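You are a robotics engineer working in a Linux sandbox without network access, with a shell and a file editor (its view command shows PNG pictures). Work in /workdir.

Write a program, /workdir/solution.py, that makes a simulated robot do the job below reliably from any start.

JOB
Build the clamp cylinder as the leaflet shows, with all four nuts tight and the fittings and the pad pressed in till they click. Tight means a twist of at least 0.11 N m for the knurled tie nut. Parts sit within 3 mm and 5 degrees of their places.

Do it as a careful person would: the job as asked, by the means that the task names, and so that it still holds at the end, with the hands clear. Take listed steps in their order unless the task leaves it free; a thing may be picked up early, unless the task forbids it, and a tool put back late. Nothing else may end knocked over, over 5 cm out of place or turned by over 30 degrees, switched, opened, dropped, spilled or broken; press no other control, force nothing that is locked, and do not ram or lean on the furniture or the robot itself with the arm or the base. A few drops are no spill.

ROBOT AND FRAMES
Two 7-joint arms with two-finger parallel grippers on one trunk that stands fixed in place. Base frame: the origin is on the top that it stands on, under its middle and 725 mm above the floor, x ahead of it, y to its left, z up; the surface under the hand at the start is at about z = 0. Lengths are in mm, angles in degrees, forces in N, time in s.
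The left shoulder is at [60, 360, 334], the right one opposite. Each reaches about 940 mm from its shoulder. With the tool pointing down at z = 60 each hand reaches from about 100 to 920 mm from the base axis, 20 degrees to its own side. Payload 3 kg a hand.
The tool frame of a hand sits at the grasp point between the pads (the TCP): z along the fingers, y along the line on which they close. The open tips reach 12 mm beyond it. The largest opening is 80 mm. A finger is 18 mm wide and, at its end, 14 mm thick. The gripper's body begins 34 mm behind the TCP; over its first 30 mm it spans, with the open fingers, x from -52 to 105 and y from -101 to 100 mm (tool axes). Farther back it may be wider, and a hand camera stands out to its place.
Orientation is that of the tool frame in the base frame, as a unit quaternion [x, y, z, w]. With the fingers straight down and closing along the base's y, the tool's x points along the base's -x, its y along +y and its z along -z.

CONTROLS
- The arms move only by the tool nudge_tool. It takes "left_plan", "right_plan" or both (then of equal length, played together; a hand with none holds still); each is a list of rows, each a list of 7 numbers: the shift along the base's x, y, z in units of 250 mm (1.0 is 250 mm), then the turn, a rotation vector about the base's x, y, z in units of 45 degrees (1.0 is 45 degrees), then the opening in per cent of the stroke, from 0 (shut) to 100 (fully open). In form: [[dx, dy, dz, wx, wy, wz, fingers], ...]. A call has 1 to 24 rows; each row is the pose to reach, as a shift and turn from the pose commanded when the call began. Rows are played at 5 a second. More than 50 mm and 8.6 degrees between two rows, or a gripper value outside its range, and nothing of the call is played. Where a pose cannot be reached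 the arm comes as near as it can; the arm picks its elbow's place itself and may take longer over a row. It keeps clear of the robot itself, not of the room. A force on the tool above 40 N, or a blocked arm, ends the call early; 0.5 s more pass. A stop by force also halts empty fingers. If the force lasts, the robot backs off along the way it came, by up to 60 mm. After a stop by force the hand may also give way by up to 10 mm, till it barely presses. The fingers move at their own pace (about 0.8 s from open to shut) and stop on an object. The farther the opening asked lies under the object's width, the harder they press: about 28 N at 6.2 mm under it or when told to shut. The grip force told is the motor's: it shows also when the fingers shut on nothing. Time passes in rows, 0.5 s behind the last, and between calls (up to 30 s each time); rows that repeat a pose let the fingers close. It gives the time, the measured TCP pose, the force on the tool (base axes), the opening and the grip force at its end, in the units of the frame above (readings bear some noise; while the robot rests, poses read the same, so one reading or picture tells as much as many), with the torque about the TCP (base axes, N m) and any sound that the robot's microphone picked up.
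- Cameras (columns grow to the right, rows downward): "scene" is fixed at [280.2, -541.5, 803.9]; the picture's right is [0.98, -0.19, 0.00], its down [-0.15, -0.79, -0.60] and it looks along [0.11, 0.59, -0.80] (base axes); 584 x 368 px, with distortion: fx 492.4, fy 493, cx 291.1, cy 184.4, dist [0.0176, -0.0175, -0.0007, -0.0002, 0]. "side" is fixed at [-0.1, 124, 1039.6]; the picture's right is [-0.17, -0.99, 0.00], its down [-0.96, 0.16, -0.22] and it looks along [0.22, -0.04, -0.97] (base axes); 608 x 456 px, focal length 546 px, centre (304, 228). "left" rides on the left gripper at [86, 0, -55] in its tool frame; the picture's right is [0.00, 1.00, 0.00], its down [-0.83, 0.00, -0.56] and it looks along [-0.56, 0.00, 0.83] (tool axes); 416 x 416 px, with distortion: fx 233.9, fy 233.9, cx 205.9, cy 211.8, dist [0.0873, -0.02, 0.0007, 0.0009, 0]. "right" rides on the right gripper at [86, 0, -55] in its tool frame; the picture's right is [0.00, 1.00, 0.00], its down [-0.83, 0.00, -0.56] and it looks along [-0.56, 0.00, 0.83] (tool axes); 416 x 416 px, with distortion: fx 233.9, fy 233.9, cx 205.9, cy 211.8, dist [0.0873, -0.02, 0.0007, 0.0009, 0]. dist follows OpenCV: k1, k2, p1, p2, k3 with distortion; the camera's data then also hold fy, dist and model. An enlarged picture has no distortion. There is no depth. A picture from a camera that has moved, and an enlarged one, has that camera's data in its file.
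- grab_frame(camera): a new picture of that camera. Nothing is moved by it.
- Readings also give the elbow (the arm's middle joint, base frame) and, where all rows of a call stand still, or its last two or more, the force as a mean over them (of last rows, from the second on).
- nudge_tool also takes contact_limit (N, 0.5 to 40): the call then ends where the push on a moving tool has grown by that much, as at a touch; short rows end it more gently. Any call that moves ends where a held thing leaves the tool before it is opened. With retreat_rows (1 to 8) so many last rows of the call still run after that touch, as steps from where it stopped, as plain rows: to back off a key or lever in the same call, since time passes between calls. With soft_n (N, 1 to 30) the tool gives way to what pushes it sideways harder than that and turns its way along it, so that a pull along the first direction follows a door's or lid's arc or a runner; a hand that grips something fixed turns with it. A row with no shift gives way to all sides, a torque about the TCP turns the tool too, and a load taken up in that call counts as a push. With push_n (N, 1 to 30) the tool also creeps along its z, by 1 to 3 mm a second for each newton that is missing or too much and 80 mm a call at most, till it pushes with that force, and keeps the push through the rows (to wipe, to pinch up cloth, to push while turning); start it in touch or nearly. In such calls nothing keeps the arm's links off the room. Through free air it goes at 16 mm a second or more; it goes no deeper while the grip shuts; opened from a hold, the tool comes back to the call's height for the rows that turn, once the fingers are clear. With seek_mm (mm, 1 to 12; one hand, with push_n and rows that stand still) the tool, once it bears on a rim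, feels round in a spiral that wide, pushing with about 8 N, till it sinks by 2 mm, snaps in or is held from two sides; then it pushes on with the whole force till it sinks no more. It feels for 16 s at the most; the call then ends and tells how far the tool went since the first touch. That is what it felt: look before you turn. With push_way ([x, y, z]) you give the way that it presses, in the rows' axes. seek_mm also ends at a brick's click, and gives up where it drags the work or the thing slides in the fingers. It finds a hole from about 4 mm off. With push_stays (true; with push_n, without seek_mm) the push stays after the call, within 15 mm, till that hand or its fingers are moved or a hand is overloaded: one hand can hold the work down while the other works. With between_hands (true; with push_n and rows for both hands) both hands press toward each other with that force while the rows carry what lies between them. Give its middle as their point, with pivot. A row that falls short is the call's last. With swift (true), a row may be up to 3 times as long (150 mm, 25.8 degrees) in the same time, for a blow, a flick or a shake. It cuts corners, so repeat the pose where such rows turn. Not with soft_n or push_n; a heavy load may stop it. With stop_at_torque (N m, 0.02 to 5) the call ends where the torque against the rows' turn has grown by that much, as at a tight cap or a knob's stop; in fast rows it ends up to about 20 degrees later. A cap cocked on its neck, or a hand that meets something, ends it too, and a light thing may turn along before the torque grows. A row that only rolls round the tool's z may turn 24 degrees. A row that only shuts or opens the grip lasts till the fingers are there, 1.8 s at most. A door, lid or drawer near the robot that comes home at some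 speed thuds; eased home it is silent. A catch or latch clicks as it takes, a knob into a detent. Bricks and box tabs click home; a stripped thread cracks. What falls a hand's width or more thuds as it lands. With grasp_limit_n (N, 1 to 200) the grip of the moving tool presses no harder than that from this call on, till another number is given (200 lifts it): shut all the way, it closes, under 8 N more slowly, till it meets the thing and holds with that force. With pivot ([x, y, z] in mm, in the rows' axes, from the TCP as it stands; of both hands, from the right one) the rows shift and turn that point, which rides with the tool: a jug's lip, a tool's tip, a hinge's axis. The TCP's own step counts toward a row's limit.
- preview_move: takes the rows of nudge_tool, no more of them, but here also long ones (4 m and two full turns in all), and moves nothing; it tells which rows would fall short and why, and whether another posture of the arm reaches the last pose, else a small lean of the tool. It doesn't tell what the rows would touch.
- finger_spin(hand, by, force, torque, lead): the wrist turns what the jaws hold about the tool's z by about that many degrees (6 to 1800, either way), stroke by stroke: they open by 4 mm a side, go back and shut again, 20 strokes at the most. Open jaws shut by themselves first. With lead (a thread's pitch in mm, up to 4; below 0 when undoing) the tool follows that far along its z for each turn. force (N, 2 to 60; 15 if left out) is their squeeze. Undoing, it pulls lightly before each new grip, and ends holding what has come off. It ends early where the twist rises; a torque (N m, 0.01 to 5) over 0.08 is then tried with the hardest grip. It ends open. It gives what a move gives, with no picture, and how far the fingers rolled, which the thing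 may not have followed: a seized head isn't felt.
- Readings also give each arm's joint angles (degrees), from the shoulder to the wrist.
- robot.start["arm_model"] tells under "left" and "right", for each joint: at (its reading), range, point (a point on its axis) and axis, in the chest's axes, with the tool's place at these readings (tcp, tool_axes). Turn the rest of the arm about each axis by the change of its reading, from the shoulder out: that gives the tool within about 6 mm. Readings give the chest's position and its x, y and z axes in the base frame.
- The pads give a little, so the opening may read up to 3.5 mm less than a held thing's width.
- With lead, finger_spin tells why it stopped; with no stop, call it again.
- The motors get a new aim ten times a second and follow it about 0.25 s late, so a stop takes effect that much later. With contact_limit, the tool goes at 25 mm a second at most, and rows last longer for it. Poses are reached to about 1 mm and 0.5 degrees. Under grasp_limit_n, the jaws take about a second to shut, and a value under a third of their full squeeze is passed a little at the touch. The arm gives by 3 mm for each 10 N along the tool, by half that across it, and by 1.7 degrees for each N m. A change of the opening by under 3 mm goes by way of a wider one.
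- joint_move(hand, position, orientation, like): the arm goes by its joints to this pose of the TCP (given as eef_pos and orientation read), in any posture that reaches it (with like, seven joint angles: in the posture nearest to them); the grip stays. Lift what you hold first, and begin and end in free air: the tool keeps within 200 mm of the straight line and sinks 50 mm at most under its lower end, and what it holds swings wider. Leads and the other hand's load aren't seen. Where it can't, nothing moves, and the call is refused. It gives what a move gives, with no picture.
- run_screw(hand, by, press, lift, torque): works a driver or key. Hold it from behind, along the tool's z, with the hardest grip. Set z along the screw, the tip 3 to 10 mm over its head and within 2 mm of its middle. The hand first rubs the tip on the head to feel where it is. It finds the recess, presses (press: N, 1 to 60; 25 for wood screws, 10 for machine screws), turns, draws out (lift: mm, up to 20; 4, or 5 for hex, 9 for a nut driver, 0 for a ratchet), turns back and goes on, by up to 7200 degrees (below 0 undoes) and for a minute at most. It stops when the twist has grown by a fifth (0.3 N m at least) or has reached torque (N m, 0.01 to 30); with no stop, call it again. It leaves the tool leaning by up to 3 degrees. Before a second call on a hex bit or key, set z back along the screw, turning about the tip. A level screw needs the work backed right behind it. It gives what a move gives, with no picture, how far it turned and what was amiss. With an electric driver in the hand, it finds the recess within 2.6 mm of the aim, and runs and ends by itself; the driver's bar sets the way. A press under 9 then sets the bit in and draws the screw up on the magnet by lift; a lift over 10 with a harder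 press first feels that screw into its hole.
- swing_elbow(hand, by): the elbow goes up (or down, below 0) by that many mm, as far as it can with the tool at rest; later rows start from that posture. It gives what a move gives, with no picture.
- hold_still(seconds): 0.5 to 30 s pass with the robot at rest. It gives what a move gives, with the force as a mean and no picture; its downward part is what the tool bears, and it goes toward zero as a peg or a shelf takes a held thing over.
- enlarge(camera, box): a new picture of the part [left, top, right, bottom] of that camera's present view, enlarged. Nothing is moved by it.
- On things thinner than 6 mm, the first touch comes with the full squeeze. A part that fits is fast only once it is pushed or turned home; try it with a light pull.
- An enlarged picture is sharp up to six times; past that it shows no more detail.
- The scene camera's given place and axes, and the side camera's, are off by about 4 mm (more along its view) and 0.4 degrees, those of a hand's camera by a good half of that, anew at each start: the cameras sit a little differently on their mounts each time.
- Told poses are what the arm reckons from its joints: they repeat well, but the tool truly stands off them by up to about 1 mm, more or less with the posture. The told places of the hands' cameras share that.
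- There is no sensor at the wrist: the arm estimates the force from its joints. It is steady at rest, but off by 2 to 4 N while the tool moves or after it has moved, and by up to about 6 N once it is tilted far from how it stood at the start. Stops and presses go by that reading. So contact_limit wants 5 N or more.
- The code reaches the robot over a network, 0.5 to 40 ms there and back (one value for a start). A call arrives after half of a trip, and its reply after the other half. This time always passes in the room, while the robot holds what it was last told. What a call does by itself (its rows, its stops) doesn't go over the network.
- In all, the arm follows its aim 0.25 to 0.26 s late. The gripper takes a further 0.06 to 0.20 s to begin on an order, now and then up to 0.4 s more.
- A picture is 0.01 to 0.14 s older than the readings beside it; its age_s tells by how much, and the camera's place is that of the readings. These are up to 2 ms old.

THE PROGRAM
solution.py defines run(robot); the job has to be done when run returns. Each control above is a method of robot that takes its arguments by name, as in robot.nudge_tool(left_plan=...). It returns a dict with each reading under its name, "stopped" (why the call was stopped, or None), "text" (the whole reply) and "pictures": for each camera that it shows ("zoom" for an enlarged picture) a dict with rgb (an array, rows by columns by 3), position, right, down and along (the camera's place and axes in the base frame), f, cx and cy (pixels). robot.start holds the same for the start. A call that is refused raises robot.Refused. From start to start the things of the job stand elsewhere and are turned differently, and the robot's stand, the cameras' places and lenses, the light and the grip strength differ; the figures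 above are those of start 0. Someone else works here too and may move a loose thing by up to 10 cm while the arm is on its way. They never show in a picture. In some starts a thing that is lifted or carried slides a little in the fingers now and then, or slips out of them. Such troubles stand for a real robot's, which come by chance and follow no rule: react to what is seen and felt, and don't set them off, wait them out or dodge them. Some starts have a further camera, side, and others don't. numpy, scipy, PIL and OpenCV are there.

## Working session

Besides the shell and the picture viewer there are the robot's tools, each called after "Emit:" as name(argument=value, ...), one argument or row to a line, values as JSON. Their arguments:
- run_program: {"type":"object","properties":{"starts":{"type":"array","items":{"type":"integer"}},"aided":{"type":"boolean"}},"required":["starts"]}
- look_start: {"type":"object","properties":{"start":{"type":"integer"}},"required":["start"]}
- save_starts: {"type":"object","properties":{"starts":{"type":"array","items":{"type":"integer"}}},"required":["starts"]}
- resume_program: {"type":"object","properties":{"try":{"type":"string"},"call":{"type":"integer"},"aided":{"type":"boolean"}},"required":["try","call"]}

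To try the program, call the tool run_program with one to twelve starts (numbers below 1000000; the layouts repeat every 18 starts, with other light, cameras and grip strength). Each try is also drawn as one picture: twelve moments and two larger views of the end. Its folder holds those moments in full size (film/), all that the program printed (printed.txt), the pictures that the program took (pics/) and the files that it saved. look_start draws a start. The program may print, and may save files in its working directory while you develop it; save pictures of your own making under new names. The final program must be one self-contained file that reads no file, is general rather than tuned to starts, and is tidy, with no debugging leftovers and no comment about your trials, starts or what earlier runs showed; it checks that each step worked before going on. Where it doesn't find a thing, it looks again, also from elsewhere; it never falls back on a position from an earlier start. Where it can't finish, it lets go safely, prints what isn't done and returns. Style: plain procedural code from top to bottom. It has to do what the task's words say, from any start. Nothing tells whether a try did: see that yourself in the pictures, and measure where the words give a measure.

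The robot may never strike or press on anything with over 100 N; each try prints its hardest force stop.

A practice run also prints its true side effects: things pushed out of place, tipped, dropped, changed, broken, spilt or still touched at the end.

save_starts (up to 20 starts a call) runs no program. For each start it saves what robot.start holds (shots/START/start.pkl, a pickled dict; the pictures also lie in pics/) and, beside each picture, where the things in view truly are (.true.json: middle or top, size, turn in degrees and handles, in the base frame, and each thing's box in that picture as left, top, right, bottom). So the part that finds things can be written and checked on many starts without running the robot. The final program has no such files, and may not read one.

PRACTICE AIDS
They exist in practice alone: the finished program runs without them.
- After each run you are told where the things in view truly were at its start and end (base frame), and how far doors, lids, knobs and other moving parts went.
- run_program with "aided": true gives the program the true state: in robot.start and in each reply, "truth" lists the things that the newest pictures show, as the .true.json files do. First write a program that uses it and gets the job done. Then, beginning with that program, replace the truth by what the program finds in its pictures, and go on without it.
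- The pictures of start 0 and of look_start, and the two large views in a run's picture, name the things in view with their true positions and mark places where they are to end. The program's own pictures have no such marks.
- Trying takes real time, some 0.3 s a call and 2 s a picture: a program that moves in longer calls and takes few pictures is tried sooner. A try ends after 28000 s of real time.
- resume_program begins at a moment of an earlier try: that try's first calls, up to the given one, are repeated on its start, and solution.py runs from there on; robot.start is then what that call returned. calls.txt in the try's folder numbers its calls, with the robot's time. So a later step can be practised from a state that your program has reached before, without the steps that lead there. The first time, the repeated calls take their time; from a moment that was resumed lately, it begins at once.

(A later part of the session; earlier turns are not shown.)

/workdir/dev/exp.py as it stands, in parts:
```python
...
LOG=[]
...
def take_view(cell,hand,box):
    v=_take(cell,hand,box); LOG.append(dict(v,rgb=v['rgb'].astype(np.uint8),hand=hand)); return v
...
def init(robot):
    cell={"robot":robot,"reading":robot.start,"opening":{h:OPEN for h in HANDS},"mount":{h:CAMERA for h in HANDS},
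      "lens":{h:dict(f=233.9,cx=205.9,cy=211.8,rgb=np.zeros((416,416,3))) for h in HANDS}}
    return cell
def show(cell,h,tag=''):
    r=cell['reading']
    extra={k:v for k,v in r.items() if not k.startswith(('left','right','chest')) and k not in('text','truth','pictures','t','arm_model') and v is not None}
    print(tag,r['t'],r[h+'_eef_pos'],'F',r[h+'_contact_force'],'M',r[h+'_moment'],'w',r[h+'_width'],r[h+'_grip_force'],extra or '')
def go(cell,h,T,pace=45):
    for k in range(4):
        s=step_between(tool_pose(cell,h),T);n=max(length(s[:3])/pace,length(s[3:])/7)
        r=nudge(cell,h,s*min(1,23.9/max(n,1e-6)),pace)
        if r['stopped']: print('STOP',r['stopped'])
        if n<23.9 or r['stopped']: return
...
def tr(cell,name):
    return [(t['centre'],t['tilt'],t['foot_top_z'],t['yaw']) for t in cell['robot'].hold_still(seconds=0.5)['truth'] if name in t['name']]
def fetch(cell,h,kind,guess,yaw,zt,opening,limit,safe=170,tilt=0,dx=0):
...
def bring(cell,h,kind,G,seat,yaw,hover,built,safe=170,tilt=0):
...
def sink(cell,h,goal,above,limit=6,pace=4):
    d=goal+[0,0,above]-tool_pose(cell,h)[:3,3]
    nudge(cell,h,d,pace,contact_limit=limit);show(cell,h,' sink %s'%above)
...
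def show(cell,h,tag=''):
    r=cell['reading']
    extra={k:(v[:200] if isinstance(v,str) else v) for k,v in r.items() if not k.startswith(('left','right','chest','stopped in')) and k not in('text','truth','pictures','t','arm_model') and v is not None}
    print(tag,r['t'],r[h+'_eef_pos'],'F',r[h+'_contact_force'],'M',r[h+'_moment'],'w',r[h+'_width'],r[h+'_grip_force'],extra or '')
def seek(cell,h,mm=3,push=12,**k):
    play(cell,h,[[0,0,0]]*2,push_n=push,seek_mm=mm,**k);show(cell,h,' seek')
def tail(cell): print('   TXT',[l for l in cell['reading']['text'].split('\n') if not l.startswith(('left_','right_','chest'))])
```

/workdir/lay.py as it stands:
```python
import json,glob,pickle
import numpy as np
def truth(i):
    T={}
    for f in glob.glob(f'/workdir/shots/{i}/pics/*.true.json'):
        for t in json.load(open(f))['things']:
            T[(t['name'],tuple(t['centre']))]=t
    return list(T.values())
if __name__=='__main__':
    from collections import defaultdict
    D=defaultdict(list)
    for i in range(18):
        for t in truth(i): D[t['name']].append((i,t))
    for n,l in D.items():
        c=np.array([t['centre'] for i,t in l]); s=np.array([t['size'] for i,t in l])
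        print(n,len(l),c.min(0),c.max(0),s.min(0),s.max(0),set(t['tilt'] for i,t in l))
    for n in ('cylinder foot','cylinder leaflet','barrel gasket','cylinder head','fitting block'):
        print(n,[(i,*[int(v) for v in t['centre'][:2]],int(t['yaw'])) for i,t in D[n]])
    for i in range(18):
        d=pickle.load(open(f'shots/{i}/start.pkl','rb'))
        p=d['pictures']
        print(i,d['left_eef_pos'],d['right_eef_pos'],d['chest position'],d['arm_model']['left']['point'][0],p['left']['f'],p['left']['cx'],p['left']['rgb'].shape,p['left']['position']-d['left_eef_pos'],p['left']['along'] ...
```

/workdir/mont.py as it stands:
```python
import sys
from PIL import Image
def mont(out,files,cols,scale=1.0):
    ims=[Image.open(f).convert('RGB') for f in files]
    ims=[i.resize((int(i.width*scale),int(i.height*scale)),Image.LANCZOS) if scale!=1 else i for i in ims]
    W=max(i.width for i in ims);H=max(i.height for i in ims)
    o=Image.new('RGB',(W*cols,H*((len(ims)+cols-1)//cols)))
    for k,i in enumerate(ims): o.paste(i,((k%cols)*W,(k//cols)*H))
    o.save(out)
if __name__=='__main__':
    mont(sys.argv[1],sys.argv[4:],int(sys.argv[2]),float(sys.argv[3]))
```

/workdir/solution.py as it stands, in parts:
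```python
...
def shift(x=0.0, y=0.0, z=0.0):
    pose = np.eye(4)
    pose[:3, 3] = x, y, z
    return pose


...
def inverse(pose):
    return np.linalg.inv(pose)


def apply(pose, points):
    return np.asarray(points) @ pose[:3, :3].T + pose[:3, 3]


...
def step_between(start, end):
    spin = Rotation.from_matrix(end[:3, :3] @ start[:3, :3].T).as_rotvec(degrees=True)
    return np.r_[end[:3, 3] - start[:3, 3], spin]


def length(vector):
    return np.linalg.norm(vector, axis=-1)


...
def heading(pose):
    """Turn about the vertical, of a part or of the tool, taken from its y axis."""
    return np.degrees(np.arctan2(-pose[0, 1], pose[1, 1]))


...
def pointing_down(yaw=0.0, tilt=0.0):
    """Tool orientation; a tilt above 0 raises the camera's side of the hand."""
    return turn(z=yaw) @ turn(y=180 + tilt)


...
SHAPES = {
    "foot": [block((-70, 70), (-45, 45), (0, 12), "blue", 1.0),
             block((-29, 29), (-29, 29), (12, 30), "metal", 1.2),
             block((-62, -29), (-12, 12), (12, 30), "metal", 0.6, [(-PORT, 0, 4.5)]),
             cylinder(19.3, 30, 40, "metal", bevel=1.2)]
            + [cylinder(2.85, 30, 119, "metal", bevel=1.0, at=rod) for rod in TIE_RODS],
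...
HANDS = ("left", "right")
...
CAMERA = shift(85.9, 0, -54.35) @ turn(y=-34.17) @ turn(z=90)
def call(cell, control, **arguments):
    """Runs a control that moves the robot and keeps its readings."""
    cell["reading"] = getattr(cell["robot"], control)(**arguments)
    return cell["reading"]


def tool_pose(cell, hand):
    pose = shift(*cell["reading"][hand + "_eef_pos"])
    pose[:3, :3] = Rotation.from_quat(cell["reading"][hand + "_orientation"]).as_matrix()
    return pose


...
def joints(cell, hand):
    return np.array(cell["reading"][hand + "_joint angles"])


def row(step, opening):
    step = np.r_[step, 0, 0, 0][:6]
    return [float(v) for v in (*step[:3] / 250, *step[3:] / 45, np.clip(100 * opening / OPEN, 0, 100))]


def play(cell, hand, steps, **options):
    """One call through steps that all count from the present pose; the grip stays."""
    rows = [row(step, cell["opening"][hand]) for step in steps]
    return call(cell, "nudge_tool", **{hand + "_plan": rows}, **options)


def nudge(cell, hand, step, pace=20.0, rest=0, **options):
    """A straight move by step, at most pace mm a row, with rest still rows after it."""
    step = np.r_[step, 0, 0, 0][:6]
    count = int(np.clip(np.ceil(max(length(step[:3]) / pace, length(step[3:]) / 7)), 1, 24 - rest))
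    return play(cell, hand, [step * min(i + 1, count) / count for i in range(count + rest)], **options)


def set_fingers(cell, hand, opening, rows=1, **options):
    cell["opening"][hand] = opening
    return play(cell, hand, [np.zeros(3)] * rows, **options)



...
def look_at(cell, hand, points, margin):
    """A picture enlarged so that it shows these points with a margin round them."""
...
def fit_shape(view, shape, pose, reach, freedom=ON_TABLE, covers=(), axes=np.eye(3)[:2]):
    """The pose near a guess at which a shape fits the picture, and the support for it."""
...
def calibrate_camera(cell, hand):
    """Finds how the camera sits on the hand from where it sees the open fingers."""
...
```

View /tmp/m.png

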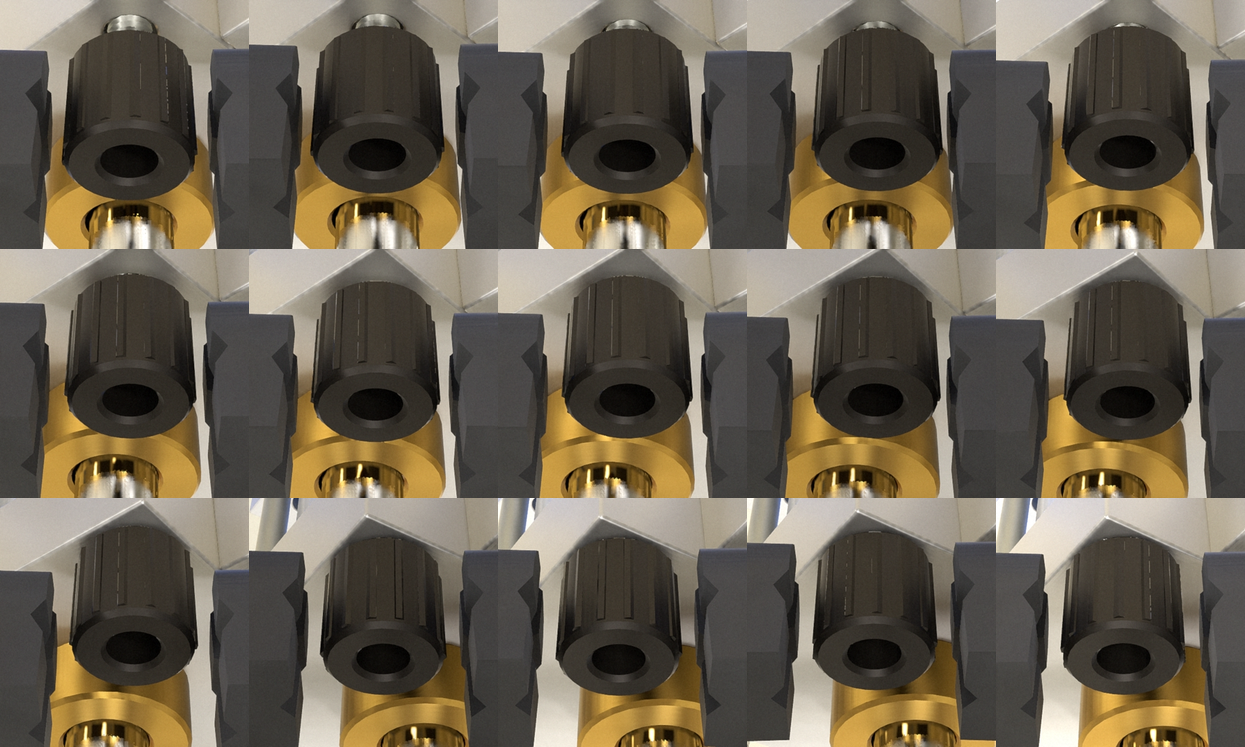

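```bash
cd /workdir && cat > dev/e16.py <<'EOF'
def nut(cell):
    T=cell['reading']['truth']
    print('    ',round(time.time()-T0),[(t['centre'],t['yaw']) for t in T if 'nut' in t['name'] and t['centre'][2]>50 or 'foot' in t['name']])
T0=time.time()
def moved(shape,x,y,z): return [dict(s,middle=s['middle']+[x,y,z]) for s in shape]
ASM=SHAPES['foot']+moved(SHAPES['head'],0,0,90)+moved(SHAPES['barrel'],0,0,34)+moved(SHAPES['bush'],0,0,98)
def run(robot):
    cell=init(robot);h='right'
    cell['mount'],cell['F'],T,built,G,g=pickle.load(open('/workdir/dev/state012.pkl','rb'))
    cell['opening'][h]=0
    try:
        seek(cell,h,3,8);nut(cell)
        c=tool_pose(cell,h);N=c@G
        def look(N):
            v=look_at(cell,h,apply(N,[0,0,7]),16);N,s=fit_shape(v,SHAPES['nut'],N,2,(3,3,3,0,0,0),covers=[v['fingers']]);print('   nut',N[:3,3],round(s,2),'tool',v['tool'][:3,3],'in tool',(inverse(v['tool'])@N)[:3,3],joints(cell,h));return N,v
        def foot():
            F=cell['F'];v=take_view(cell,h,[0,0,416,416])
            F,s=fit_shape(v,ASM,F,2,(3,3,1,0,0,3),covers=[v['fingers'],(SHAPES['nut'],N)]);cell['F']=F;print('   foot',F[:3,3],heading(F),round(s,2),apply(F,[21,21,110]));return v
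        set_fingers(cell,h,21)
        look(N);play(cell,h,[[0,0,0,0,0,a] for a in (18,36,36)]);look(N);play(cell,h,[[0,0,0,0,0,-a] for a in (24,48,72,72)]);look(N);play(cell,h,[[0,0,0,0,0,a] for a in (18,36,36)]);look(N)
        for k in range(11):
            v=foot();c[:3,3]=apply(cell['F'],[21,21,132.5])
            s=step_between(v['tool'],c)
            if length(s[:3])>0.8: nudge(cell,h,s)
            rows=[row([0,0,0,0,0,a],w) for a,w in [(24,20),(48,20),(24,12.5),(0,12.5),(-24,12.5),(-48,12.5),(-24,20),(0,20)]*3]
            call(cell,'nudge_tool',right_plan=rows);show(cell,h,'strokes');nut(cell)
        for k in range(8):
            look(N);v=foot();c[:3,3]=apply(cell['F'],[21,21,127])
            nudge(cell,h,step_between(v['tool'],c)+[0,0,0,0,0,24]);set_fingers(cell,h,0);show(cell,h,' shut')
            play(cell,h,[[0,0,0,0,0,-a] for a in (12,24,36,48,48)]);show(cell,h,' turned');nut(cell)
            set_fingers(cell,h,20);show(cell,h,' open')
    finally:
        pickle.dump(LOG,open('log.pkl','wb'))
    print(' '*3000)
EOF
cat src/[123]*.py dev/exp.py dev/e16.py > solution.py
```

```text
(no output)
```

Emit:
resume_program(
  try="012_start13",
  call=139,
  aided=true,
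)

```text
start 13: the program ran to its end; ended at 297 s after 87 calls; force stops 0; side effects: none; picture: runs/016_start13/film.png
truly, at the start (base frame, mm): cylinder foot middle [270.0, -78.0, 60.0], turned 166.0 degrees; barrel gasket middle [143.0, 50.0, 14.0], turned -81.0 degrees; cylinder barrel middle [430.0, -60.0, 30.0], turned 90.0 degrees; piston middle [197.0, 208.0, 50.0], turned -160.0 degrees; buffer ring middle [280.0, 85.0, 5.0], turned 8.0 degrees; cylinder head middle [573.0, -223.0, 10.0], turned -81.0 degrees; rod bush middle [341.0, -274.0, 11.0], turned -24.0 degrees; knurled tie nut middle [393.0, -127.0, 7.0], turned 95.0 degrees; knurled tie nut middle [438.0, -126.0, 7.0], turned 123.0 degrees; knurled tie nut middle [275.0, -193.0, 7.0], turned 180.0 degrees; knurled tie nut middle [391.0, -197.0, 7.0], turned 8.0 degrees; red air fitting middle [366.0, -411.0, 16.0], turned 124.0 degrees; blue air fitting middle [447.0, -3.0, 16.0], turned 3.0 degrees; pressure pad middle [285.0, 207.0, 9.0], turned 108.0 degrees; cylinder leaflet middle [629.0, 150.0, 133.0], turned -90.0 degrees; fitting block middle [445.0, -250.0, 10.0], turned -90.0 degrees
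truly, at the end (base frame, mm): cylinder foot middle [263.0, -84.0, 60.0], turned 160.0 degrees; barrel gasket middle [264.0, -84.0, 32.0], turned -70.0 degrees; cylinder barrel middle [263.0, -85.0, 64.0], turned 149.0 degrees; piston middle [263.0, -84.0, 90.0], turned -130.0 degrees; cylinder head middle [248.0, -79.0, 100.0], turned 160.0 degrees; rod bush middle [263.0, -84.0, 109.0], turned -49.0 degrees; knurled tie nut middle [236.0, -97.0, 117.0], turned 76.0 degrees; knurled tie nut middle [438.0, -126.0, 7.0], turned 123.0 degrees; knurled tie nut middle [275.0, -193.0, 7.0], turned 180.0 degrees; knurled tie nut middle [391.0, -197.0, 7.0], turned 8.0 degrees; red air fitting middle [366.0, -411.0, 16.0], turned 124.0 degrees; blue air fitting middle [447.0, -3.0, 16.0], turned 3.0 degrees; pressure pad middle [285.0, 207.0, 9.0], turned 108.0 degrees; gasket rest middle [143.0, 50.0, 6.0], turned -81.0 degrees; fitting block middle [445.0, -250.0, 10.0], turned -90.0 degrees
```

```bash
cd /workdir; cut -c1-200 runs/016_start13/printed.txt | grep -v '^ *$' ; tail -2 runs/016_start13/calls.txt
```

```text
 seek 177.5 [245.1, -93.3, 130.3] F [1.7, -1.8, 1.2] M [0.09, 0.05, 0.13] w 14.0 31.6 {'stopped': 'stopped in row 2 (right hand): it sank and bears again, or is held from two sides; the commanded pose
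     13 [([270.0, -78.0, 60.0], 166.0), ([245.0, -94.0, 123.0], 128.0)]
   nut [243.08 -94.27 116.16] 0.64 tool [244.78 -93.26 130.05] in tool [ 2.06 -0.02 13.88] [ 52.9 -12.4   2.8 170.    1.3  22.1  23.8]
   nut [243.57 -95.9  116.84] 0.61 tool [244.63 -93.34 130.1 ] in tool [ 2.86 -0.07 13.25] [ 58.  -12.4  -3.3 170.   -1.5  22.1 -10.5]
   nut [242.45 -93.58 116.49] 0.65 tool [244.78 -93.77 129.85] in tool [ 2.43 -0.03 13.35] [ 45.8 -12.5  11.3 169.9   5.6  22.3  57.1]
   nut [243.14 -94.66 116.2 ] 0.64 tool [244.99 -93.71 129.68] in tool [ 2.16  0.1  13.47] [ 51.  -12.4   5.1 170.    2.8  22.   22.5]
   foot [269.64 -78.66  -0.24] 165.34595473995492 0.63 [244.01 -93.67 109.76]
strokes 188.7 [244.1, -93.3, 132.8] F [0.3, -0.4, -0.2] M [0.08, -0.09, -0.11] w 19.7 0.0 
     32 [([270.0, -79.0, 60.0], 165.0), ([244.0, -94.0, 122.0], -105.0)]
   foot [268.57 -79.4   -0.13] 164.86324091350187 0.61 [242.82 -94.18 109.87]
strokes 195.3 [242.5, -94.3, 132.0] F [1.0, 1.6, -1.6] M [0.07, -0.03, -0.14] w 19.4 0.1 
     44 [([269.0, -79.0, 60.0], 164.0), ([243.0, -94.0, 122.0], 31.0)]
   foot [268.12 -79.43  -0.13] 164.26823513182228 0.63 [242.21 -93.95 109.87]
strokes 200.8 [242.7, -94.4, 132.0] F [1.5, 0.1, -0.2] M [0.06, 0.03, -0.02] w 20.0 0.0 
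     54 [([269.0, -80.0, 60.0], 164.0), ([243.0, -94.0, 121.0], -167.0)]
   foot [267.95 -79.47   0.06] 164.17339912080834 0.63 [242.02 -93.95 110.06]
strokes 206.3 [242.7, -94.5, 131.9] F [-0.4, 1.4, -0.8] M [-0.07, -0.25, -0.01] w 19.7 0.1 
     65 [([269.0, -80.0, 60.0], 164.0), ([243.0, -94.0, 120.0], -52.0)]
   foot [267.66 -79.51   0.19] 164.14970838167838 0.63 [241.73 -93.98 110.19]
strokes 212.9 [242.1, -94.3, 133.3] F [-1.4, 0.7, -0.8] M [0.11, -0.24, -0.07] w 19.7 0.0 
     76 [([268.0, -80.0, 60.0], 164.0), ([242.0, -94.0, 120.0], 77.0)]
   foot [266.58 -79.95   0.07] 164.070882125607 0.62 [240.62 -94.38 110.07]
strokes 219.6 [240.7, -94.5, 132.4] F [0.1, 1.4, 0.3] M [-0.04, -0.1, -0.17] w 19.7 0.1 
     87 [([267.0, -81.0, 60.0], 163.0), ([241.0, -95.0, 119.0], -123.0)]
   foot [266.27 -80.86  -0.05] 162.8074235341167 0.63 [240.   -94.72 109.95]
strokes 225.1 [240.7, -94.7, 132.1] F [-0.3, -0.1, -0.2] M [0.11, -0.22, 0.0] w 19.7 0.0 
     99 [([267.0, -81.0, 60.0], 163.0), ([240.0, -95.0, 119.0], 10.0)]
   foot [265.49 -81.4   -0.12] 162.61059940582567 0.63 [239.18 -95.17 109.88]
strokes 231.8 [239.0, -94.4, 132.6] F [-0.1, 1.8, -0.6] M [-0.03, -0.22, 0.02] w 20.0 0.0 
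     112 [([266.0, -81.0, 60.0], 162.0), ([239.0, -95.0, 118.0], 157.0)]
   foot [264.5  -81.15  -0.02] 161.86978506800813 0.62 [238.01 -94.57 109.98]
strokes 238.4 [238.6, -95.4, 132.5] F [-0.4, 2.0, 1.3] M [-0.16, -0.19, -0.03] w 19.4 0.0 
     125 [([265.0, -82.0, 60.0], 161.0), ([238.0, -95.0, 117.0], -35.0)]
   foot [264.17 -82.11   0.12] 160.98373067799452 0.63 [237.47 -95.12 110.12]
strokes 245.1 [237.1, -95.0, 132.7] F [1.2, 1.0, -1.0] M [0.07, 0.05, -0.08] w 20.2 0.0 
     138 [([264.0, -83.0, 60.0], 161.0), ([237.0, -95.0, 117.0], 117.0)]
   foot [263.25 -82.78   0.02] 160.6911978081847 0.63 [236.49 -95.65 110.02]
strokes 251.3 [237.0, -95.8, 132.4] F [-1.4, 1.2, -0.6] M [0.06, -0.36, 0.07] w 20.0 0.1 
     151 [([264.0, -83.0, 60.0], 160.0), ([237.0, -96.0, 117.0], 111.0)]
   nut [245.21 -93.05 116.42] 0.16 tool [236.97 -95.56 132.51] in tool [-8.26 -2.01 16.15] [ 53.3 -14.1   3.5 171.1   1.9  22.5  24.7]
   foot [262.84 -82.97  -0.14] 160.13071494860785 0.64 [235.95 -95.58 109.86]
 shut 253.7 [236.2, -96.5, 126.7] F [1.3, -0.2, 0.6] M [-0.25, -0.14, 0.16] w 13.8 31.5 
 turned 255.2 [236.2, -95.9, 126.6] F [-1.0, 0.7, 1.4] M [0.13, -0.32, 0.15] w 13.8 31.6 
     161 [([263.0, -83.0, 60.0], 160.0), ([237.0, -96.0, 117.0], 88.0)]
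 open 256.1 [236.2, -95.9, 126.5] F [-0.5, 0.4, 0.5] M [0.1, -0.23, 0.02] w 20.0 0.1 
   nut [243.87 -95.13 116.97] 0.18 tool [235.93 -95.85 126.31] in tool [-7.95 -0.2   9.35] [ 48.8 -12.7   9.1 171.    5.3  21.5  46.2]
   foot [263.13 -83.23  -0.27] 160.6057205367063 0.65 [236.35 -96.06 109.73]
 shut 259.2 [236.4, -96.0, 127.3] F [0.9, -1.7, -1.0] M [0.09, -0.11, -0.11] w 13.8 31.1 
 turned 260.7 [236.4, -95.9, 127.2] F [-0.6, 3.4, -1.0] M [-0.1, -0.44, 0.02] w 13.8 31.1 
     175 [([263.0, -83.0, 60.0], 160.0), ([236.0, -96.0, 117.0], 85.0)]
 open 262.1 [236.4, -95.8, 127.1] F [-0.4, 1.5, -1.1] M [-0.14, -0.35, -0.13] w 19.7 0.1 
   nut [244.16 -95.44 116.76] 0.19 tool [236.36 -96.   126.79] in tool [-7.72 -0.34 10.1 ] [ 47.2 -12.9  11.  171.2   5.7  21.2  46.1]
   foot [263.23 -83.39  -0.58] 160.50760338125176 0.63 [236.43 -96.18 109.42]
 shut 265.1 [236.2, -96.2, 126.9] F [1.1, 1.0, 0.6] M [0.09, -0.02, -0.04] w 13.5 30.6 
 turned 266.7 [236.1, -95.9, 126.8] F [-0.1, 4.6, -0.2] M [0.13, -0.03, 0.05] w 13.5 30.7 
     188 [([263.0, -83.0, 60.0], 160.0), ([236.0, -96.0, 117.0], 82.0)]
 open 268.0 [236.1, -95.9, 126.8] F [-0.4, -0.4, 0.5] M [0.07, -0.28, -0.06] w 19.7 0.0 
   nut [243.76 -95.27 117.04] 0.17 tool [235.81 -95.81 126.64] in tool [-7.93 -0.38  9.63] [ 48.5 -12.8   9.5 171.1   5.5  21.5  46.1]
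   foot [262.92 -83.2   -0.46] 160.4645706413931 0.65 [236.11 -95.97 109.54]
 shut 271.0 [236.2, -96.3, 126.7] F [0.2, 2.2, -0.4] M [0.04, -0.13, 0.09] w 13.5 31.2 
 turned 272.5 [236.2, -96.0, 126.7] F [-4.3, 3.7, 0.5] M [0.27, -0.31, 0.04] w 13.5 31.2 
     202 [([263.0, -83.0, 60.0], 160.0), ([236.0, -96.0, 117.0], 80.0)]
 open 273.9 [236.2, -96.0, 126.6] F [-1.0, -0.1, -1.3] M [0.05, -0.31, -0.06] w 20.5 0.1 
   nut [244.53 -95.34 116.6 ] 0.17 tool [235.9  -95.87 126.51] in tool [-8.58 -0.48  9.96] [ 47.1 -12.8  11.2 171.1   6.3  21.4  45.6]
   foot [262.87 -83.31  -0.41] 160.56084635995333 0.63 [236.08 -96.13 109.59]
 shut 276.9 [236.2, -96.5, 126.5] F [-2.2, 1.2, -1.6] M [-0.13, -0.21, 0.02] w 13.2 31.2 
 turned 278.4 [236.6, -96.1, 126.6] F [-0.6, 5.6, 0.6] M [0.06, -0.2, 0.21] w 13.5 31.2 
     218 [([263.0, -83.0, 60.0], 160.0), ([236.0, -96.0, 117.0], 78.0)]
 open 279.7 [236.6, -96.1, 126.6] F [-1.1, -1.4, 0.4] M [0.2, -0.29, -0.04] w 20.5 0.1 
   nut [244.95 -95.68 116.45] 0.15 tool [236.6  -96.12 126.46] in tool [-8.25 -0.56 10.08] [ 45.7 -12.8  12.8 171.    6.5  21.4  45.1]
   foot [263.03 -83.74  -0.34] 160.60184856148777 0.65 [236.24 -96.58 109.66]
 shut 282.8 [236.2, -97.0, 126.9] F [-1.5, 0.5, -0.3] M [0.13, -0.05, -0.08] w 13.2 31.1 
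 turned 284.3 [236.3, -96.3, 127.0] F [-3.0, 6.2, 0.6] M [0.11, -0.34, 0.16] w 13.5 31.1 
     232 [([263.0, -84.0, 60.0], 160.0), ([236.0, -96.0, 117.0], 77.0)]
 open 285.6 [236.3, -96.3, 126.9] F [-0.3, 1.2, -0.5] M [-0.01, -0.22, -0.06] w 20.2 0.1 
   nut [245.49 -92.06 115.04] 0.15 tool [236.13 -96.49 126.83] in tool [-9.77  3.38 11.8 ] [ 44.9 -13.   13.8 171.    8.2  21.8  44.4]
   foot [262.92 -84.    -0.34] 160.6360905220172 0.62 [236.15 -96.85 109.66]
 shut 288.6 [235.6, -97.7, 127.0] F [-3.3, 1.3, 0.3] M [0.01, -0.15, -0.13] w 13.2 30.7 
 turned 290.1 [236.6, -96.7, 126.9] F [2.9, 4.7, -0.5] M [0.05, -0.22, 0.09] w 13.2 31.1 
     246 [([263.0, -84.0, 60.0], 160.0), ([236.0, -97.0, 117.0], 77.0)]
 open 291.4 [236.6, -96.6, 126.9] F [0.3, 0.2, 0.0] M [0.04, -0.27, -0.07] w 20.2 0.0 
   nut [245.37 -95.42 116.04] 0.16 tool [236.38 -96.8  126.86] in tool [-8.93  0.35 10.94] [ 43.4 -13.2  15.6 171.3   7.8  21.3  44.7]
   foot [262.89 -84.31  -0.46] 160.7020547853227 0.63 [236.13 -97.19 109.54]
 shut 294.5 [235.9, -97.5, 126.8] F [-1.3, 1.1, -2.3] M [0.1, -0.1, -0.07] w 13.2 30.7 
 turned 296.0 [235.5, -97.0, 126.6] F [-2.5, 3.6, -0.5] M [0.19, -0.22, 0.12] w 13.2 31.0 
     259 [([263.0, -84.0, 60.0], 160.0), ([236.0, -97.0, 117.0], 76.0)]
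 open 297.3 [235.5, -97.0, 126.6] F [0.2, 1.1, -0.6] M [-0.02, -0.24, -0.01] w 20.2 0.0 
225 296.0 s nudge_tool
226 297.3 s nudge_tool
```

```bash
cd /workdir && cat > dev/e17.py <<'EOF'
def press(cell,h,g,name):
    sink(cell,h,g,-2,pace=2)
    if tool_pose(cell,h)[2,3]>g[2]+7: seek(cell,h,3,8,push_way=[0,0,-1]);tail(cell)
    print(tr(cell,name))
    for lim in (10,15,22,30):
        sink(cell,h,g,-12,lim,pace=1.5);tail(cell);print(tr(cell,name))
def run(robot):
    cell=init(robot);h='right'
    cell['mount'],cell['F'],T,built,G,g=pickle.load(open('/workdir/dev/state012.pkl','rb'))
    cell['mount'][h]=shift(-1.0)@cell['mount'][h]
    cell['opening'][h]=0
    try:
        seek(cell,h,3,8);set_fingers(cell,h,21)
        G=fetch(cell,h,'red fitting',T['red air fitting'][0],-60,26,30,200,200,tilt=45)
        g=bring(cell,h,'red fitting',G,[-50,0,20],180,45,built,200,tilt=45);press(cell,h,g,'red air')
        set_fingers(cell,h,26);look_at(cell,h,apply(cell['F'],[-50,0,40]),30);nudge(cell,h,cell['F'][:3,:3]@[-30,0,30])
        G=fetch(cell,h,'pad',T['pressure pad'][0],90,19,44,200,200)
        g=bring(cell,h,'pad',G,[0,0,128],-90,150,built,200);press(cell,h,g,'pad')
        set_fingers(cell,h,40);nudge(cell,h,[0,0,30]);look_at(cell,h,apply(cell['F'],[0,0,130]),30)
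    finally:
        pickle.dump(LOG,open('log.pkl','wb'))
    print(' '*3000)
EOF
cat src/[123]*.py dev/exp.py dev/e17.py > solution.py
```

```text
(no output)
```

Emit:
resume_program(
  try="012_start13",
  call=139,
  aided=true,
)

```text
start 13: the program ran to its end; ended at 247 s after 57 calls; force stops 0; side effects: none; picture: runs/017_start13/film.png
truly, at the start (base frame, mm): cylinder foot middle [270.0, -78.0, 60.0], turned 166.0 degrees; barrel gasket middle [143.0, 50.0, 14.0], turned -81.0 degrees; cylinder barrel middle [430.0, -60.0, 30.0], turned 90.0 degrees; piston middle [197.0, 208.0, 50.0], turned -160.0 degrees; buffer ring middle [280.0, 85.0, 5.0], turned 8.0 degrees; cylinder head middle [573.0, -223.0, 10.0], turned -81.0 degrees; rod bush middle [341.0, -274.0, 11.0], turned -24.0 degrees; knurled tie nut middle [393.0, -127.0, 7.0], turned 95.0 degrees; knurled tie nut middle [438.0, -126.0, 7.0], turned 123.0 degrees; knurled tie nut middle [275.0, -193.0, 7.0], turned 180.0 degrees; knurled tie nut middle [391.0, -197.0, 7.0], turned 8.0 degrees; red air fitting middle [366.0, -411.0, 16.0], turned 124.0 degrees; blue air fitting middle [447.0, -3.0, 16.0], turned 3.0 degrees; pressure pad middle [285.0, 207.0, 9.0], turned 108.0 degrees; cylinder leaflet middle [629.0, 150.0, 133.0], turned -90.0 degrees; fitting block middle [445.0, -250.0, 10.0], turned -90.0 degrees
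truly, at the end (base frame, mm): cylinder foot middle [270.0, -79.0, 60.0], turned 165.0 degrees; barrel gasket middle [271.0, -78.0, 32.0], turned -65.0 degrees; cylinder barrel middle [271.0, -79.0, 64.0], turned 155.0 degrees; piston middle [271.0, -79.0, 90.0], turned -124.0 degrees; cylinder head middle [255.0, -74.0, 100.0], turned 165.0 degrees; rod bush middle [271.0, -79.0, 109.0], turned -45.0 degrees; knurled tie nut middle [245.0, -94.0, 123.0], turned 128.0 degrees; knurled tie nut middle [438.0, -126.0, 7.0], turned 123.0 degrees; knurled tie nut middle [275.0, -193.0, 7.0], turned 180.0 degrees; knurled tie nut middle [391.0, -197.0, 7.0], turned 8.0 degrees; red air fitting middle [318.0, -91.0, 37.0], turned 170.0 degrees; blue air fitting middle [447.0, -3.0, 16.0], turned 3.0 degrees; pressure pad middle [271.0, -79.0, 139.0], turned 93.0 degrees; gasket rest middle [143.0, 50.0, 6.0], turned -81.0 degrees; fitting block middle [445.0, -250.0, 10.0], turned -90.0 degrees; cylinder leaflet middle [629.0, 150.0, 133.0], turned -90.0 degrees
```

```bash
cd /workdir; sed 's/the commanded pose now lies[^"]*//g; s/the force on the tool changed by as much as was asked/CONTACT/g' runs/017_start13/printed.txt | cut -c1-260 | grep -v '^ *$' ; python3 mont.py /tmp/m.png 5 0.6 runs/017_start13/pics/*zoom.png
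```

```text
 seek 177.5 [245.1, -93.3, 130.3] F [1.7, -1.8, 1.2] M [0.09, 0.05, 0.13] w 14.0 31.6 {'stopped': 'stopped in row 2 (right hand): it sank and bears again, or is held from two sides; the commanded pose is now the measured one', 'the right tool went since the fi
  jm [ 52.9 -27.4   2.9 168.3   1.9  38.6  23.3] [-24.1   -5.55   0.   147.6   25.09  78.13  21.62] [26.4] [-21.   -5.3  -3.  147.4  24.7  78.1  22. ] 2.9 None
red fitting seen [ 365.55 -412.26    0.  ] 130.9963549738156 0.809954908159044
down 185.8 [365.3, -411.9, 26.1] F [1.2, 1.5, -0.6] M [-0.15, -0.02, 0.24] w 29.7 0.1 
shut 187.1 [365.6, -412.4, 26.3] F [0.0, 0.8, -0.2] M [-0.1, -0.03, 0.03] w 14.3 31.2 
 grip [-17.29   0.21  19.22] 0.7452286687390558
  jm [-23.3  -5.4  -0.9 147.4  24.8  78.4  22.1] [ 31.4    1.36   0.   139.6   31.44  76.2   27.67] [34.4] [  5.6   1.8  25.9 139.4  30.7  76.   28.2] 2.3 None
 inhand [ 1.67 -0.62 -1.81  0.82 -1.11  0.82] 0.69
 foot [269.89 -78.53  -1.26] 165.88 0.63
 goal [319.37 -91.12  44.82] 0
 aligned 193.5 [319.7, -91.1, 69.0] F [-0.7, 2.1, -0.9] M [-0.14, -0.1, 0.33] w 14.3 31.0 
 sink -2 196.8 [320.0, -91.5, 46.2] F [0.8, 1.0, -3.2] M [0.08, 0.12, 0.17] w 14.3 31.1 {'stopped': "stopped in row 14 (right hand): CONTACT; ", 'heard': 'snap'}
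[([319.0, -91.0, 36.0], 0, [20.0, 51.0], 170.0)]
 sink -12 199.2 [320.0, -91.5, 46.2] F [0.1, 2.6, 0.4] M [-0.11, 0.05, 0.33] w 14.3 31.0 {'stopped': "stopped in row 4 (right hand): CONTACT; "}
   TXT ['t: 199.2', "right joints allow a turn about the tool's z of: [100.0, -290.0]", "stopped in row 4 (right hand): CONTACT; "]
[([319.0, -91.0, 36.0], 0, [20.0, 51.0], 170.0)]
 sink -12 201.5 [320.0, -91.5, 46.2] F [-1.0, 2.0, 0.2] M [-0.1, 0.0, 0.28] w 14.3 31.5 {'stopped': "stopped in row 4 (right hand): CONTACT; "}
   TXT ['t: 201.5', "right joints allow a turn about the tool's z of: [100.0, -290.0]", "stopped in row 4 (right hand): CONTACT; "]
[([319.0, -91.0, 36.0], 0, [20.0, 51.0], 170.0)]
 sink -12 204.1 [320.0, -91.5, 46.2] F [-0.9, 2.1, 1.1] M [-0.08, -0.07, 0.31] w 14.3 31.0 {'stopped': "stopped in row 6 (right hand): CONTACT; "}
   TXT ['t: 204.1', "right joints allow a turn about the tool's z of: [100.0, -290.0]", "stopped in row 6 (right hand): CONTACT; "]
[([319.0, -91.0, 36.0], 0, [20.0, 51.0], 170.0)]
 sink -12 206.9 [320.1, -91.5, 46.5] F [-0.1, 2.2, 0.8] M [-0.12, -0.05, 0.28] w 14.3 30.8 {'stopped': "stopped in row 7 (right hand): CONTACT; ", 'heard': 'pop'}
   TXT ['t: 206.9', "right joints allow a turn about the tool's z of: [100.0, -290.0]", 'heard: pop', "stopped in row 7 (right hand): CONTACT; "]
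[([319.0, -91.0, 37.0], 0, [21.0, 52.0], 170.0)]
  jm [  5.2   4.3  23.6 136.1  28.3  76.6  28. ] [ 68.33  19.36   0.   112.97   0.01  47.66 -21.65] [61.03] [ 68.1  19.3   0.4 113.1  -0.3  47.5 -21.3] 2.5 None
pad seen [285.86 205.61   0.  ] 146.80508000505722 0.6392468770345052
down 217.6 [286.4, 205.3, 18.9] F [0.5, 0.5, 0.3] M [-0.05, -0.1, 0.01] w 44.0 0.0 
shut 218.9 [286.8, 205.1, 18.9] F [0.6, 0.4, 0.5] M [0.07, -0.07, -0.09] w 24.6 31.2 
 grip [-0.81 -0.14 18.89] 0.5861165364583333
  jm [ 66.1  19.3   2.1 112.9  -0.6  48.2 -21.4] [ 53.23 -21.63   0.   163.47   0.01  38.14 -22.63] [10.53] [ 52.5 -21.4   0.7 163.3   0.5  38.3 -23.3] 2.1 None
 inhand [-1.16 -0.07  0.63  0.4  -3.55 -0.01] 0.66
 foot [269.97 -76.91  -0.62] 165.58 0.66
 goal [269.51 -78.44 146.1 ] 0
 aligned 224.8 [270.6, -78.5, 166.9] F [0.9, 2.7, -0.5] M [-0.18, -0.13, 0.07] w 24.6 31.0 
 sink -2 226.5 [269.8, -77.5, 158.8] F [1.1, 1.2, 1.0] M [0.01, -0.06, 0.03] w 24.6 30.8 {'stopped': "stopped in row 6 (right hand): CONTACT; "}
 seek 232.0 [270.0, -78.5, 148.8] F [1.5, 0.2, 1.3] M [0.0, -0.06, -0.05] w 24.6 31.2 {'stopped': 'stopped in row 2 (right hand): it sank and bears again, or is held from two sides; the commanded pose is now the measured one', 'the right tool went since the fi
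   TXT ['t: 232.0', "right joints allow a turn about the tool's z of: [150.0, -230.0]", 'the right tool went since the first touch: [0.2, -1.3, -9.7]', 'stopped in row 2 (right hand): it sank and bears again, or is held from two sides; the commanded pose is no
[([270.0, -78.0, 139.0], 9, [128.0, 151.0], 94.0)]
 sink -12 234.4 [270.4, -77.8, 149.3] F [0.6, -0.4, 2.4] M [-0.01, -0.13, -0.09] w 24.6 31.5 {'stopped': "stopped in row 5 (right hand): CONTACT; "}
   TXT ['t: 234.4', "right joints allow a turn about the tool's z of: [150.0, -230.0]", "stopped in row 5 (right hand): CONTACT; "]
[([270.0, -77.0, 139.0], 9, [128.0, 151.0], 94.0)]
 sink -12 237.2 [270.1, -78.3, 148.9] F [0.5, 0.0, 4.2] M [-0.02, -0.07, -0.12] w 24.6 31.2 {'stopped': "stopped in row 6 (right hand): CONTACT; "}
   TXT ['t: 237.2', "right joints allow a turn about the tool's z of: [150.0, -230.0]", "stopped in row 6 (right hand): CONTACT; "]
[([270.0, -77.0, 139.0], 8, [128.0, 151.0], 94.0)]
 sink -12 240.3 [270.4, -77.8, 148.0] F [0.1, 1.7, 0.5] M [0.14, 0.15, -0.01] w 24.6 31.1 {'stopped': "stopped in row 8 (right hand): CONTACT; ", 'heard': 'snap'}
   TXT ['t: 240.3', "right joints allow a turn about the tool's z of: [150.0, -230.0]", 'heard: snap', "stopped in row 8 (right hand): CONTACT; "]
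[([270.0, -77.0, 139.0], 1, [130.0, 149.0], 93.0)]
 sink -12 243.8 [271.1, -78.9, 147.0] F [-0.6, 1.6, 3.9] M [-0.02, -0.1, 0.05] w 24.6 30.8 {'stopped': "stopped in row 10 (right hand): CONTACT; "}
   TXT ['t: 243.8', "right joints allow a turn about the tool's z of: [150.0, -230.0]", "stopped in row 10 (right hand): CONTACT; "]
[([270.0, -78.0, 139.0], 1, [130.0, 149.0], 93.0)]
```

View /tmp/m.png

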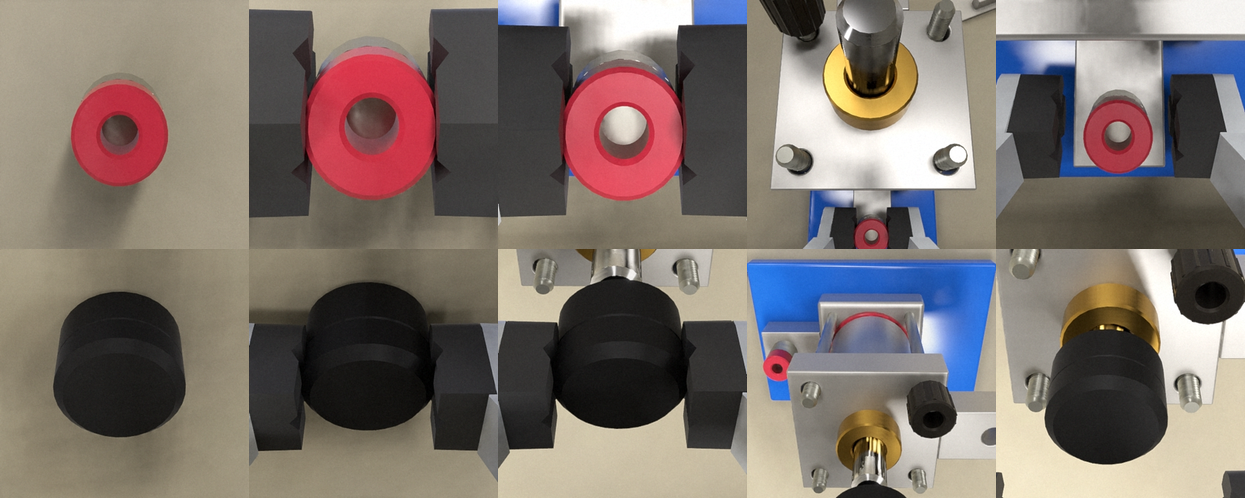

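```bash
cd /workdir && ls src dev runs && nproc && free -m
```

```text
dev:
P.pkl
base0.py
core.py
e10.py
e11.py
e12.py
e13.py
e15.py
e16.py
e17.py
e8.py
e9.py
exp.py
m1.py
m2.py
m3.py
m4.py
m5.py
meas.py
state.pkl
state007.pkl
state012.pkl
t1.py

runs:
002_start0
003_start0
004_start0
005_start0
006_start15
007_start13
008_start13
009_start13
010_start13
011_start13
012_start13
013_start13
014_start13
015_start13
016_start13
017_start13

src:
10_shapes.py
20_robot.py
25_arm.py
30_vision.py
2
               total        used        free      shared  buff/cache   available
Mem:            3984         212        3868          13          50        3772
Swap:              0           0           0
```

```bash
cd /workdir && python3 mont.py /tmp/m.png 6 0.55 $(for i in $(seq 0 17); do echo shots/$i/pics/000_right.png; done) 2>&1 | tail -1; ls shots/0 shots/0/pics; cat laydraw.py
```

```text
shots/0:
pics
start.pkl

shots/0/pics:
000_left.json
000_left.png
000_left.true.json
000_right.json
000_right.png
000_right.true.json
000_scene.json
000_scene.png
000_scene.true.json
000_side.json
000_side.png
000_side.true.json
from lay import *
import cv2
col={'cylinder foot':(0,80,255),'barrel gasket':(255,0,0),'cylinder barrel':(120,120,120),'piston':(200,150,0),'buffer ring':(255,220,0),'cylinder head':(160,160,160),'rod bush':(160,110,0),'knurled tie nut':(0,0,0),'red air fitting':(255,0,0),'blue air fitting':(0,180,255),'pressure pad':(0,0,0),'cylinder leaflet':(0,160,0),'fitting block':(160,100,50),'gasket rest':(200,200,200)}
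s=0.36
tiles=[]
for i in range(18):
    im=np.full((300,440,3),255,np.uint8)
    P=lambda x,y:(int(230-y*s),int(270-x*s))
    for c,r in (((60,360),90),((60,-360),90),((0,0),50)): cv2.circle(im,P(*c),int(r*s),(0,0,0),1)
    T=truth(i)
    for t in T:
        c=np.array(t['centre'][:2]);a=np.radians(t['yaw']);sz=t['size']
        if sz[0]>55:
            R=np.array([[np.cos(a),-np.sin(a)],[np.sin(a),np.cos(a)]])
            pts=[P(*(c+R@np.array([u*sz[0]/2,v*sz[1]/2]))) for u,v in ((1,1),(1,-1),(-1,-1),(-1,1))]
            cv2.polylines(im,[np.array(pts)],True,col[t['name']],1)
            cv2.line(im,P(*c),P(*(c+R[:,0]*sz[0]/2)),col[t['name']])
        else: cv2.circle(im,P(*c),int(sz[0]/2*s+.5),col[t['name']],-1 if sz[0]<45 else 2)
        if t['tilt']: print(i,t)
    m=[]
    S=[t for t in T if t['size'][0]<55]
    print(i,min(np.hypot(*(np.array(a['centre'])-b['centre'])[:2])-a['size'][0]/2-b['size'][0]/2 for a in S for b in S if a is not b))
    cv2.putText(im,str(i),(5,20),0,0.7,(0,0,0),2);cv2.rectangle(im,(0,0),(439,299),(0,0,0))
    tiles.append(im)
tiles+=[tiles[0]*0]*2
o=np.vstack([np.hstack(tiles[k*4:k*4+4]) for k in range(5)])
cv2.imwrite('pics/a.png',o[...,::-1])
```

View /tmp/m.png

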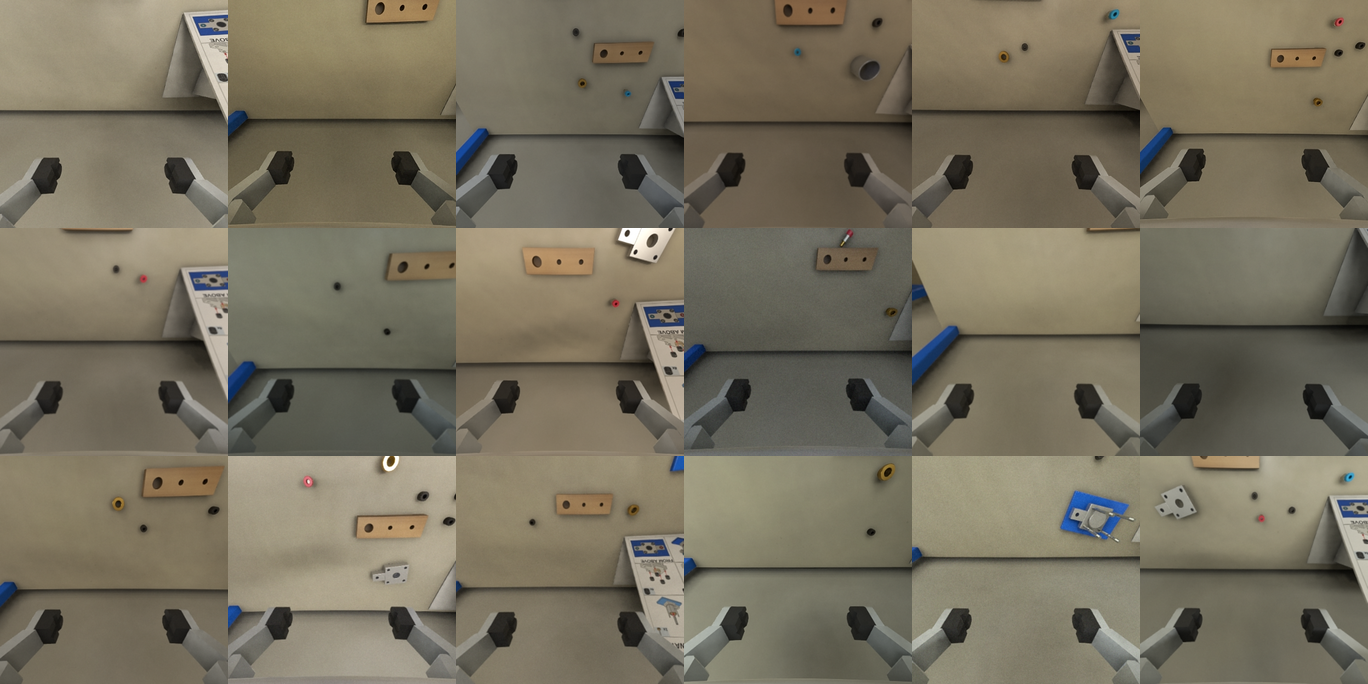

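```bash
cd /workdir && cat > dev/e18.py <<'EOF'
def run(robot):
    cell=init(robot);print(time.time())
    try:
        for h,y in (('left',300),('right',-200)):
            nudge(cell,h,[0,0,390-tool_pose(cell,h)[2,3]],45)
            go(cell,h,shift(470,y,390)@pointing_down(0,34))
            print(calibrate_camera(cell,h),step_between(CAMERA,cell['mount'][h]));show(cell,h)
        for h in HANDS:
            take_view(cell,h,[0,0,416,416])
            for a in (0,186):
                for b in (0,140): take_view(cell,h,[a,b,a+230,b+230])
    finally:
        pickle.dump(LOG,open('log.pkl','wb'))
    print(time.time())
    print(' '*3000)
EOF
cat src/[123]*.py dev/exp.py dev/e18.py > solution.py
```

```text
(no output)
```

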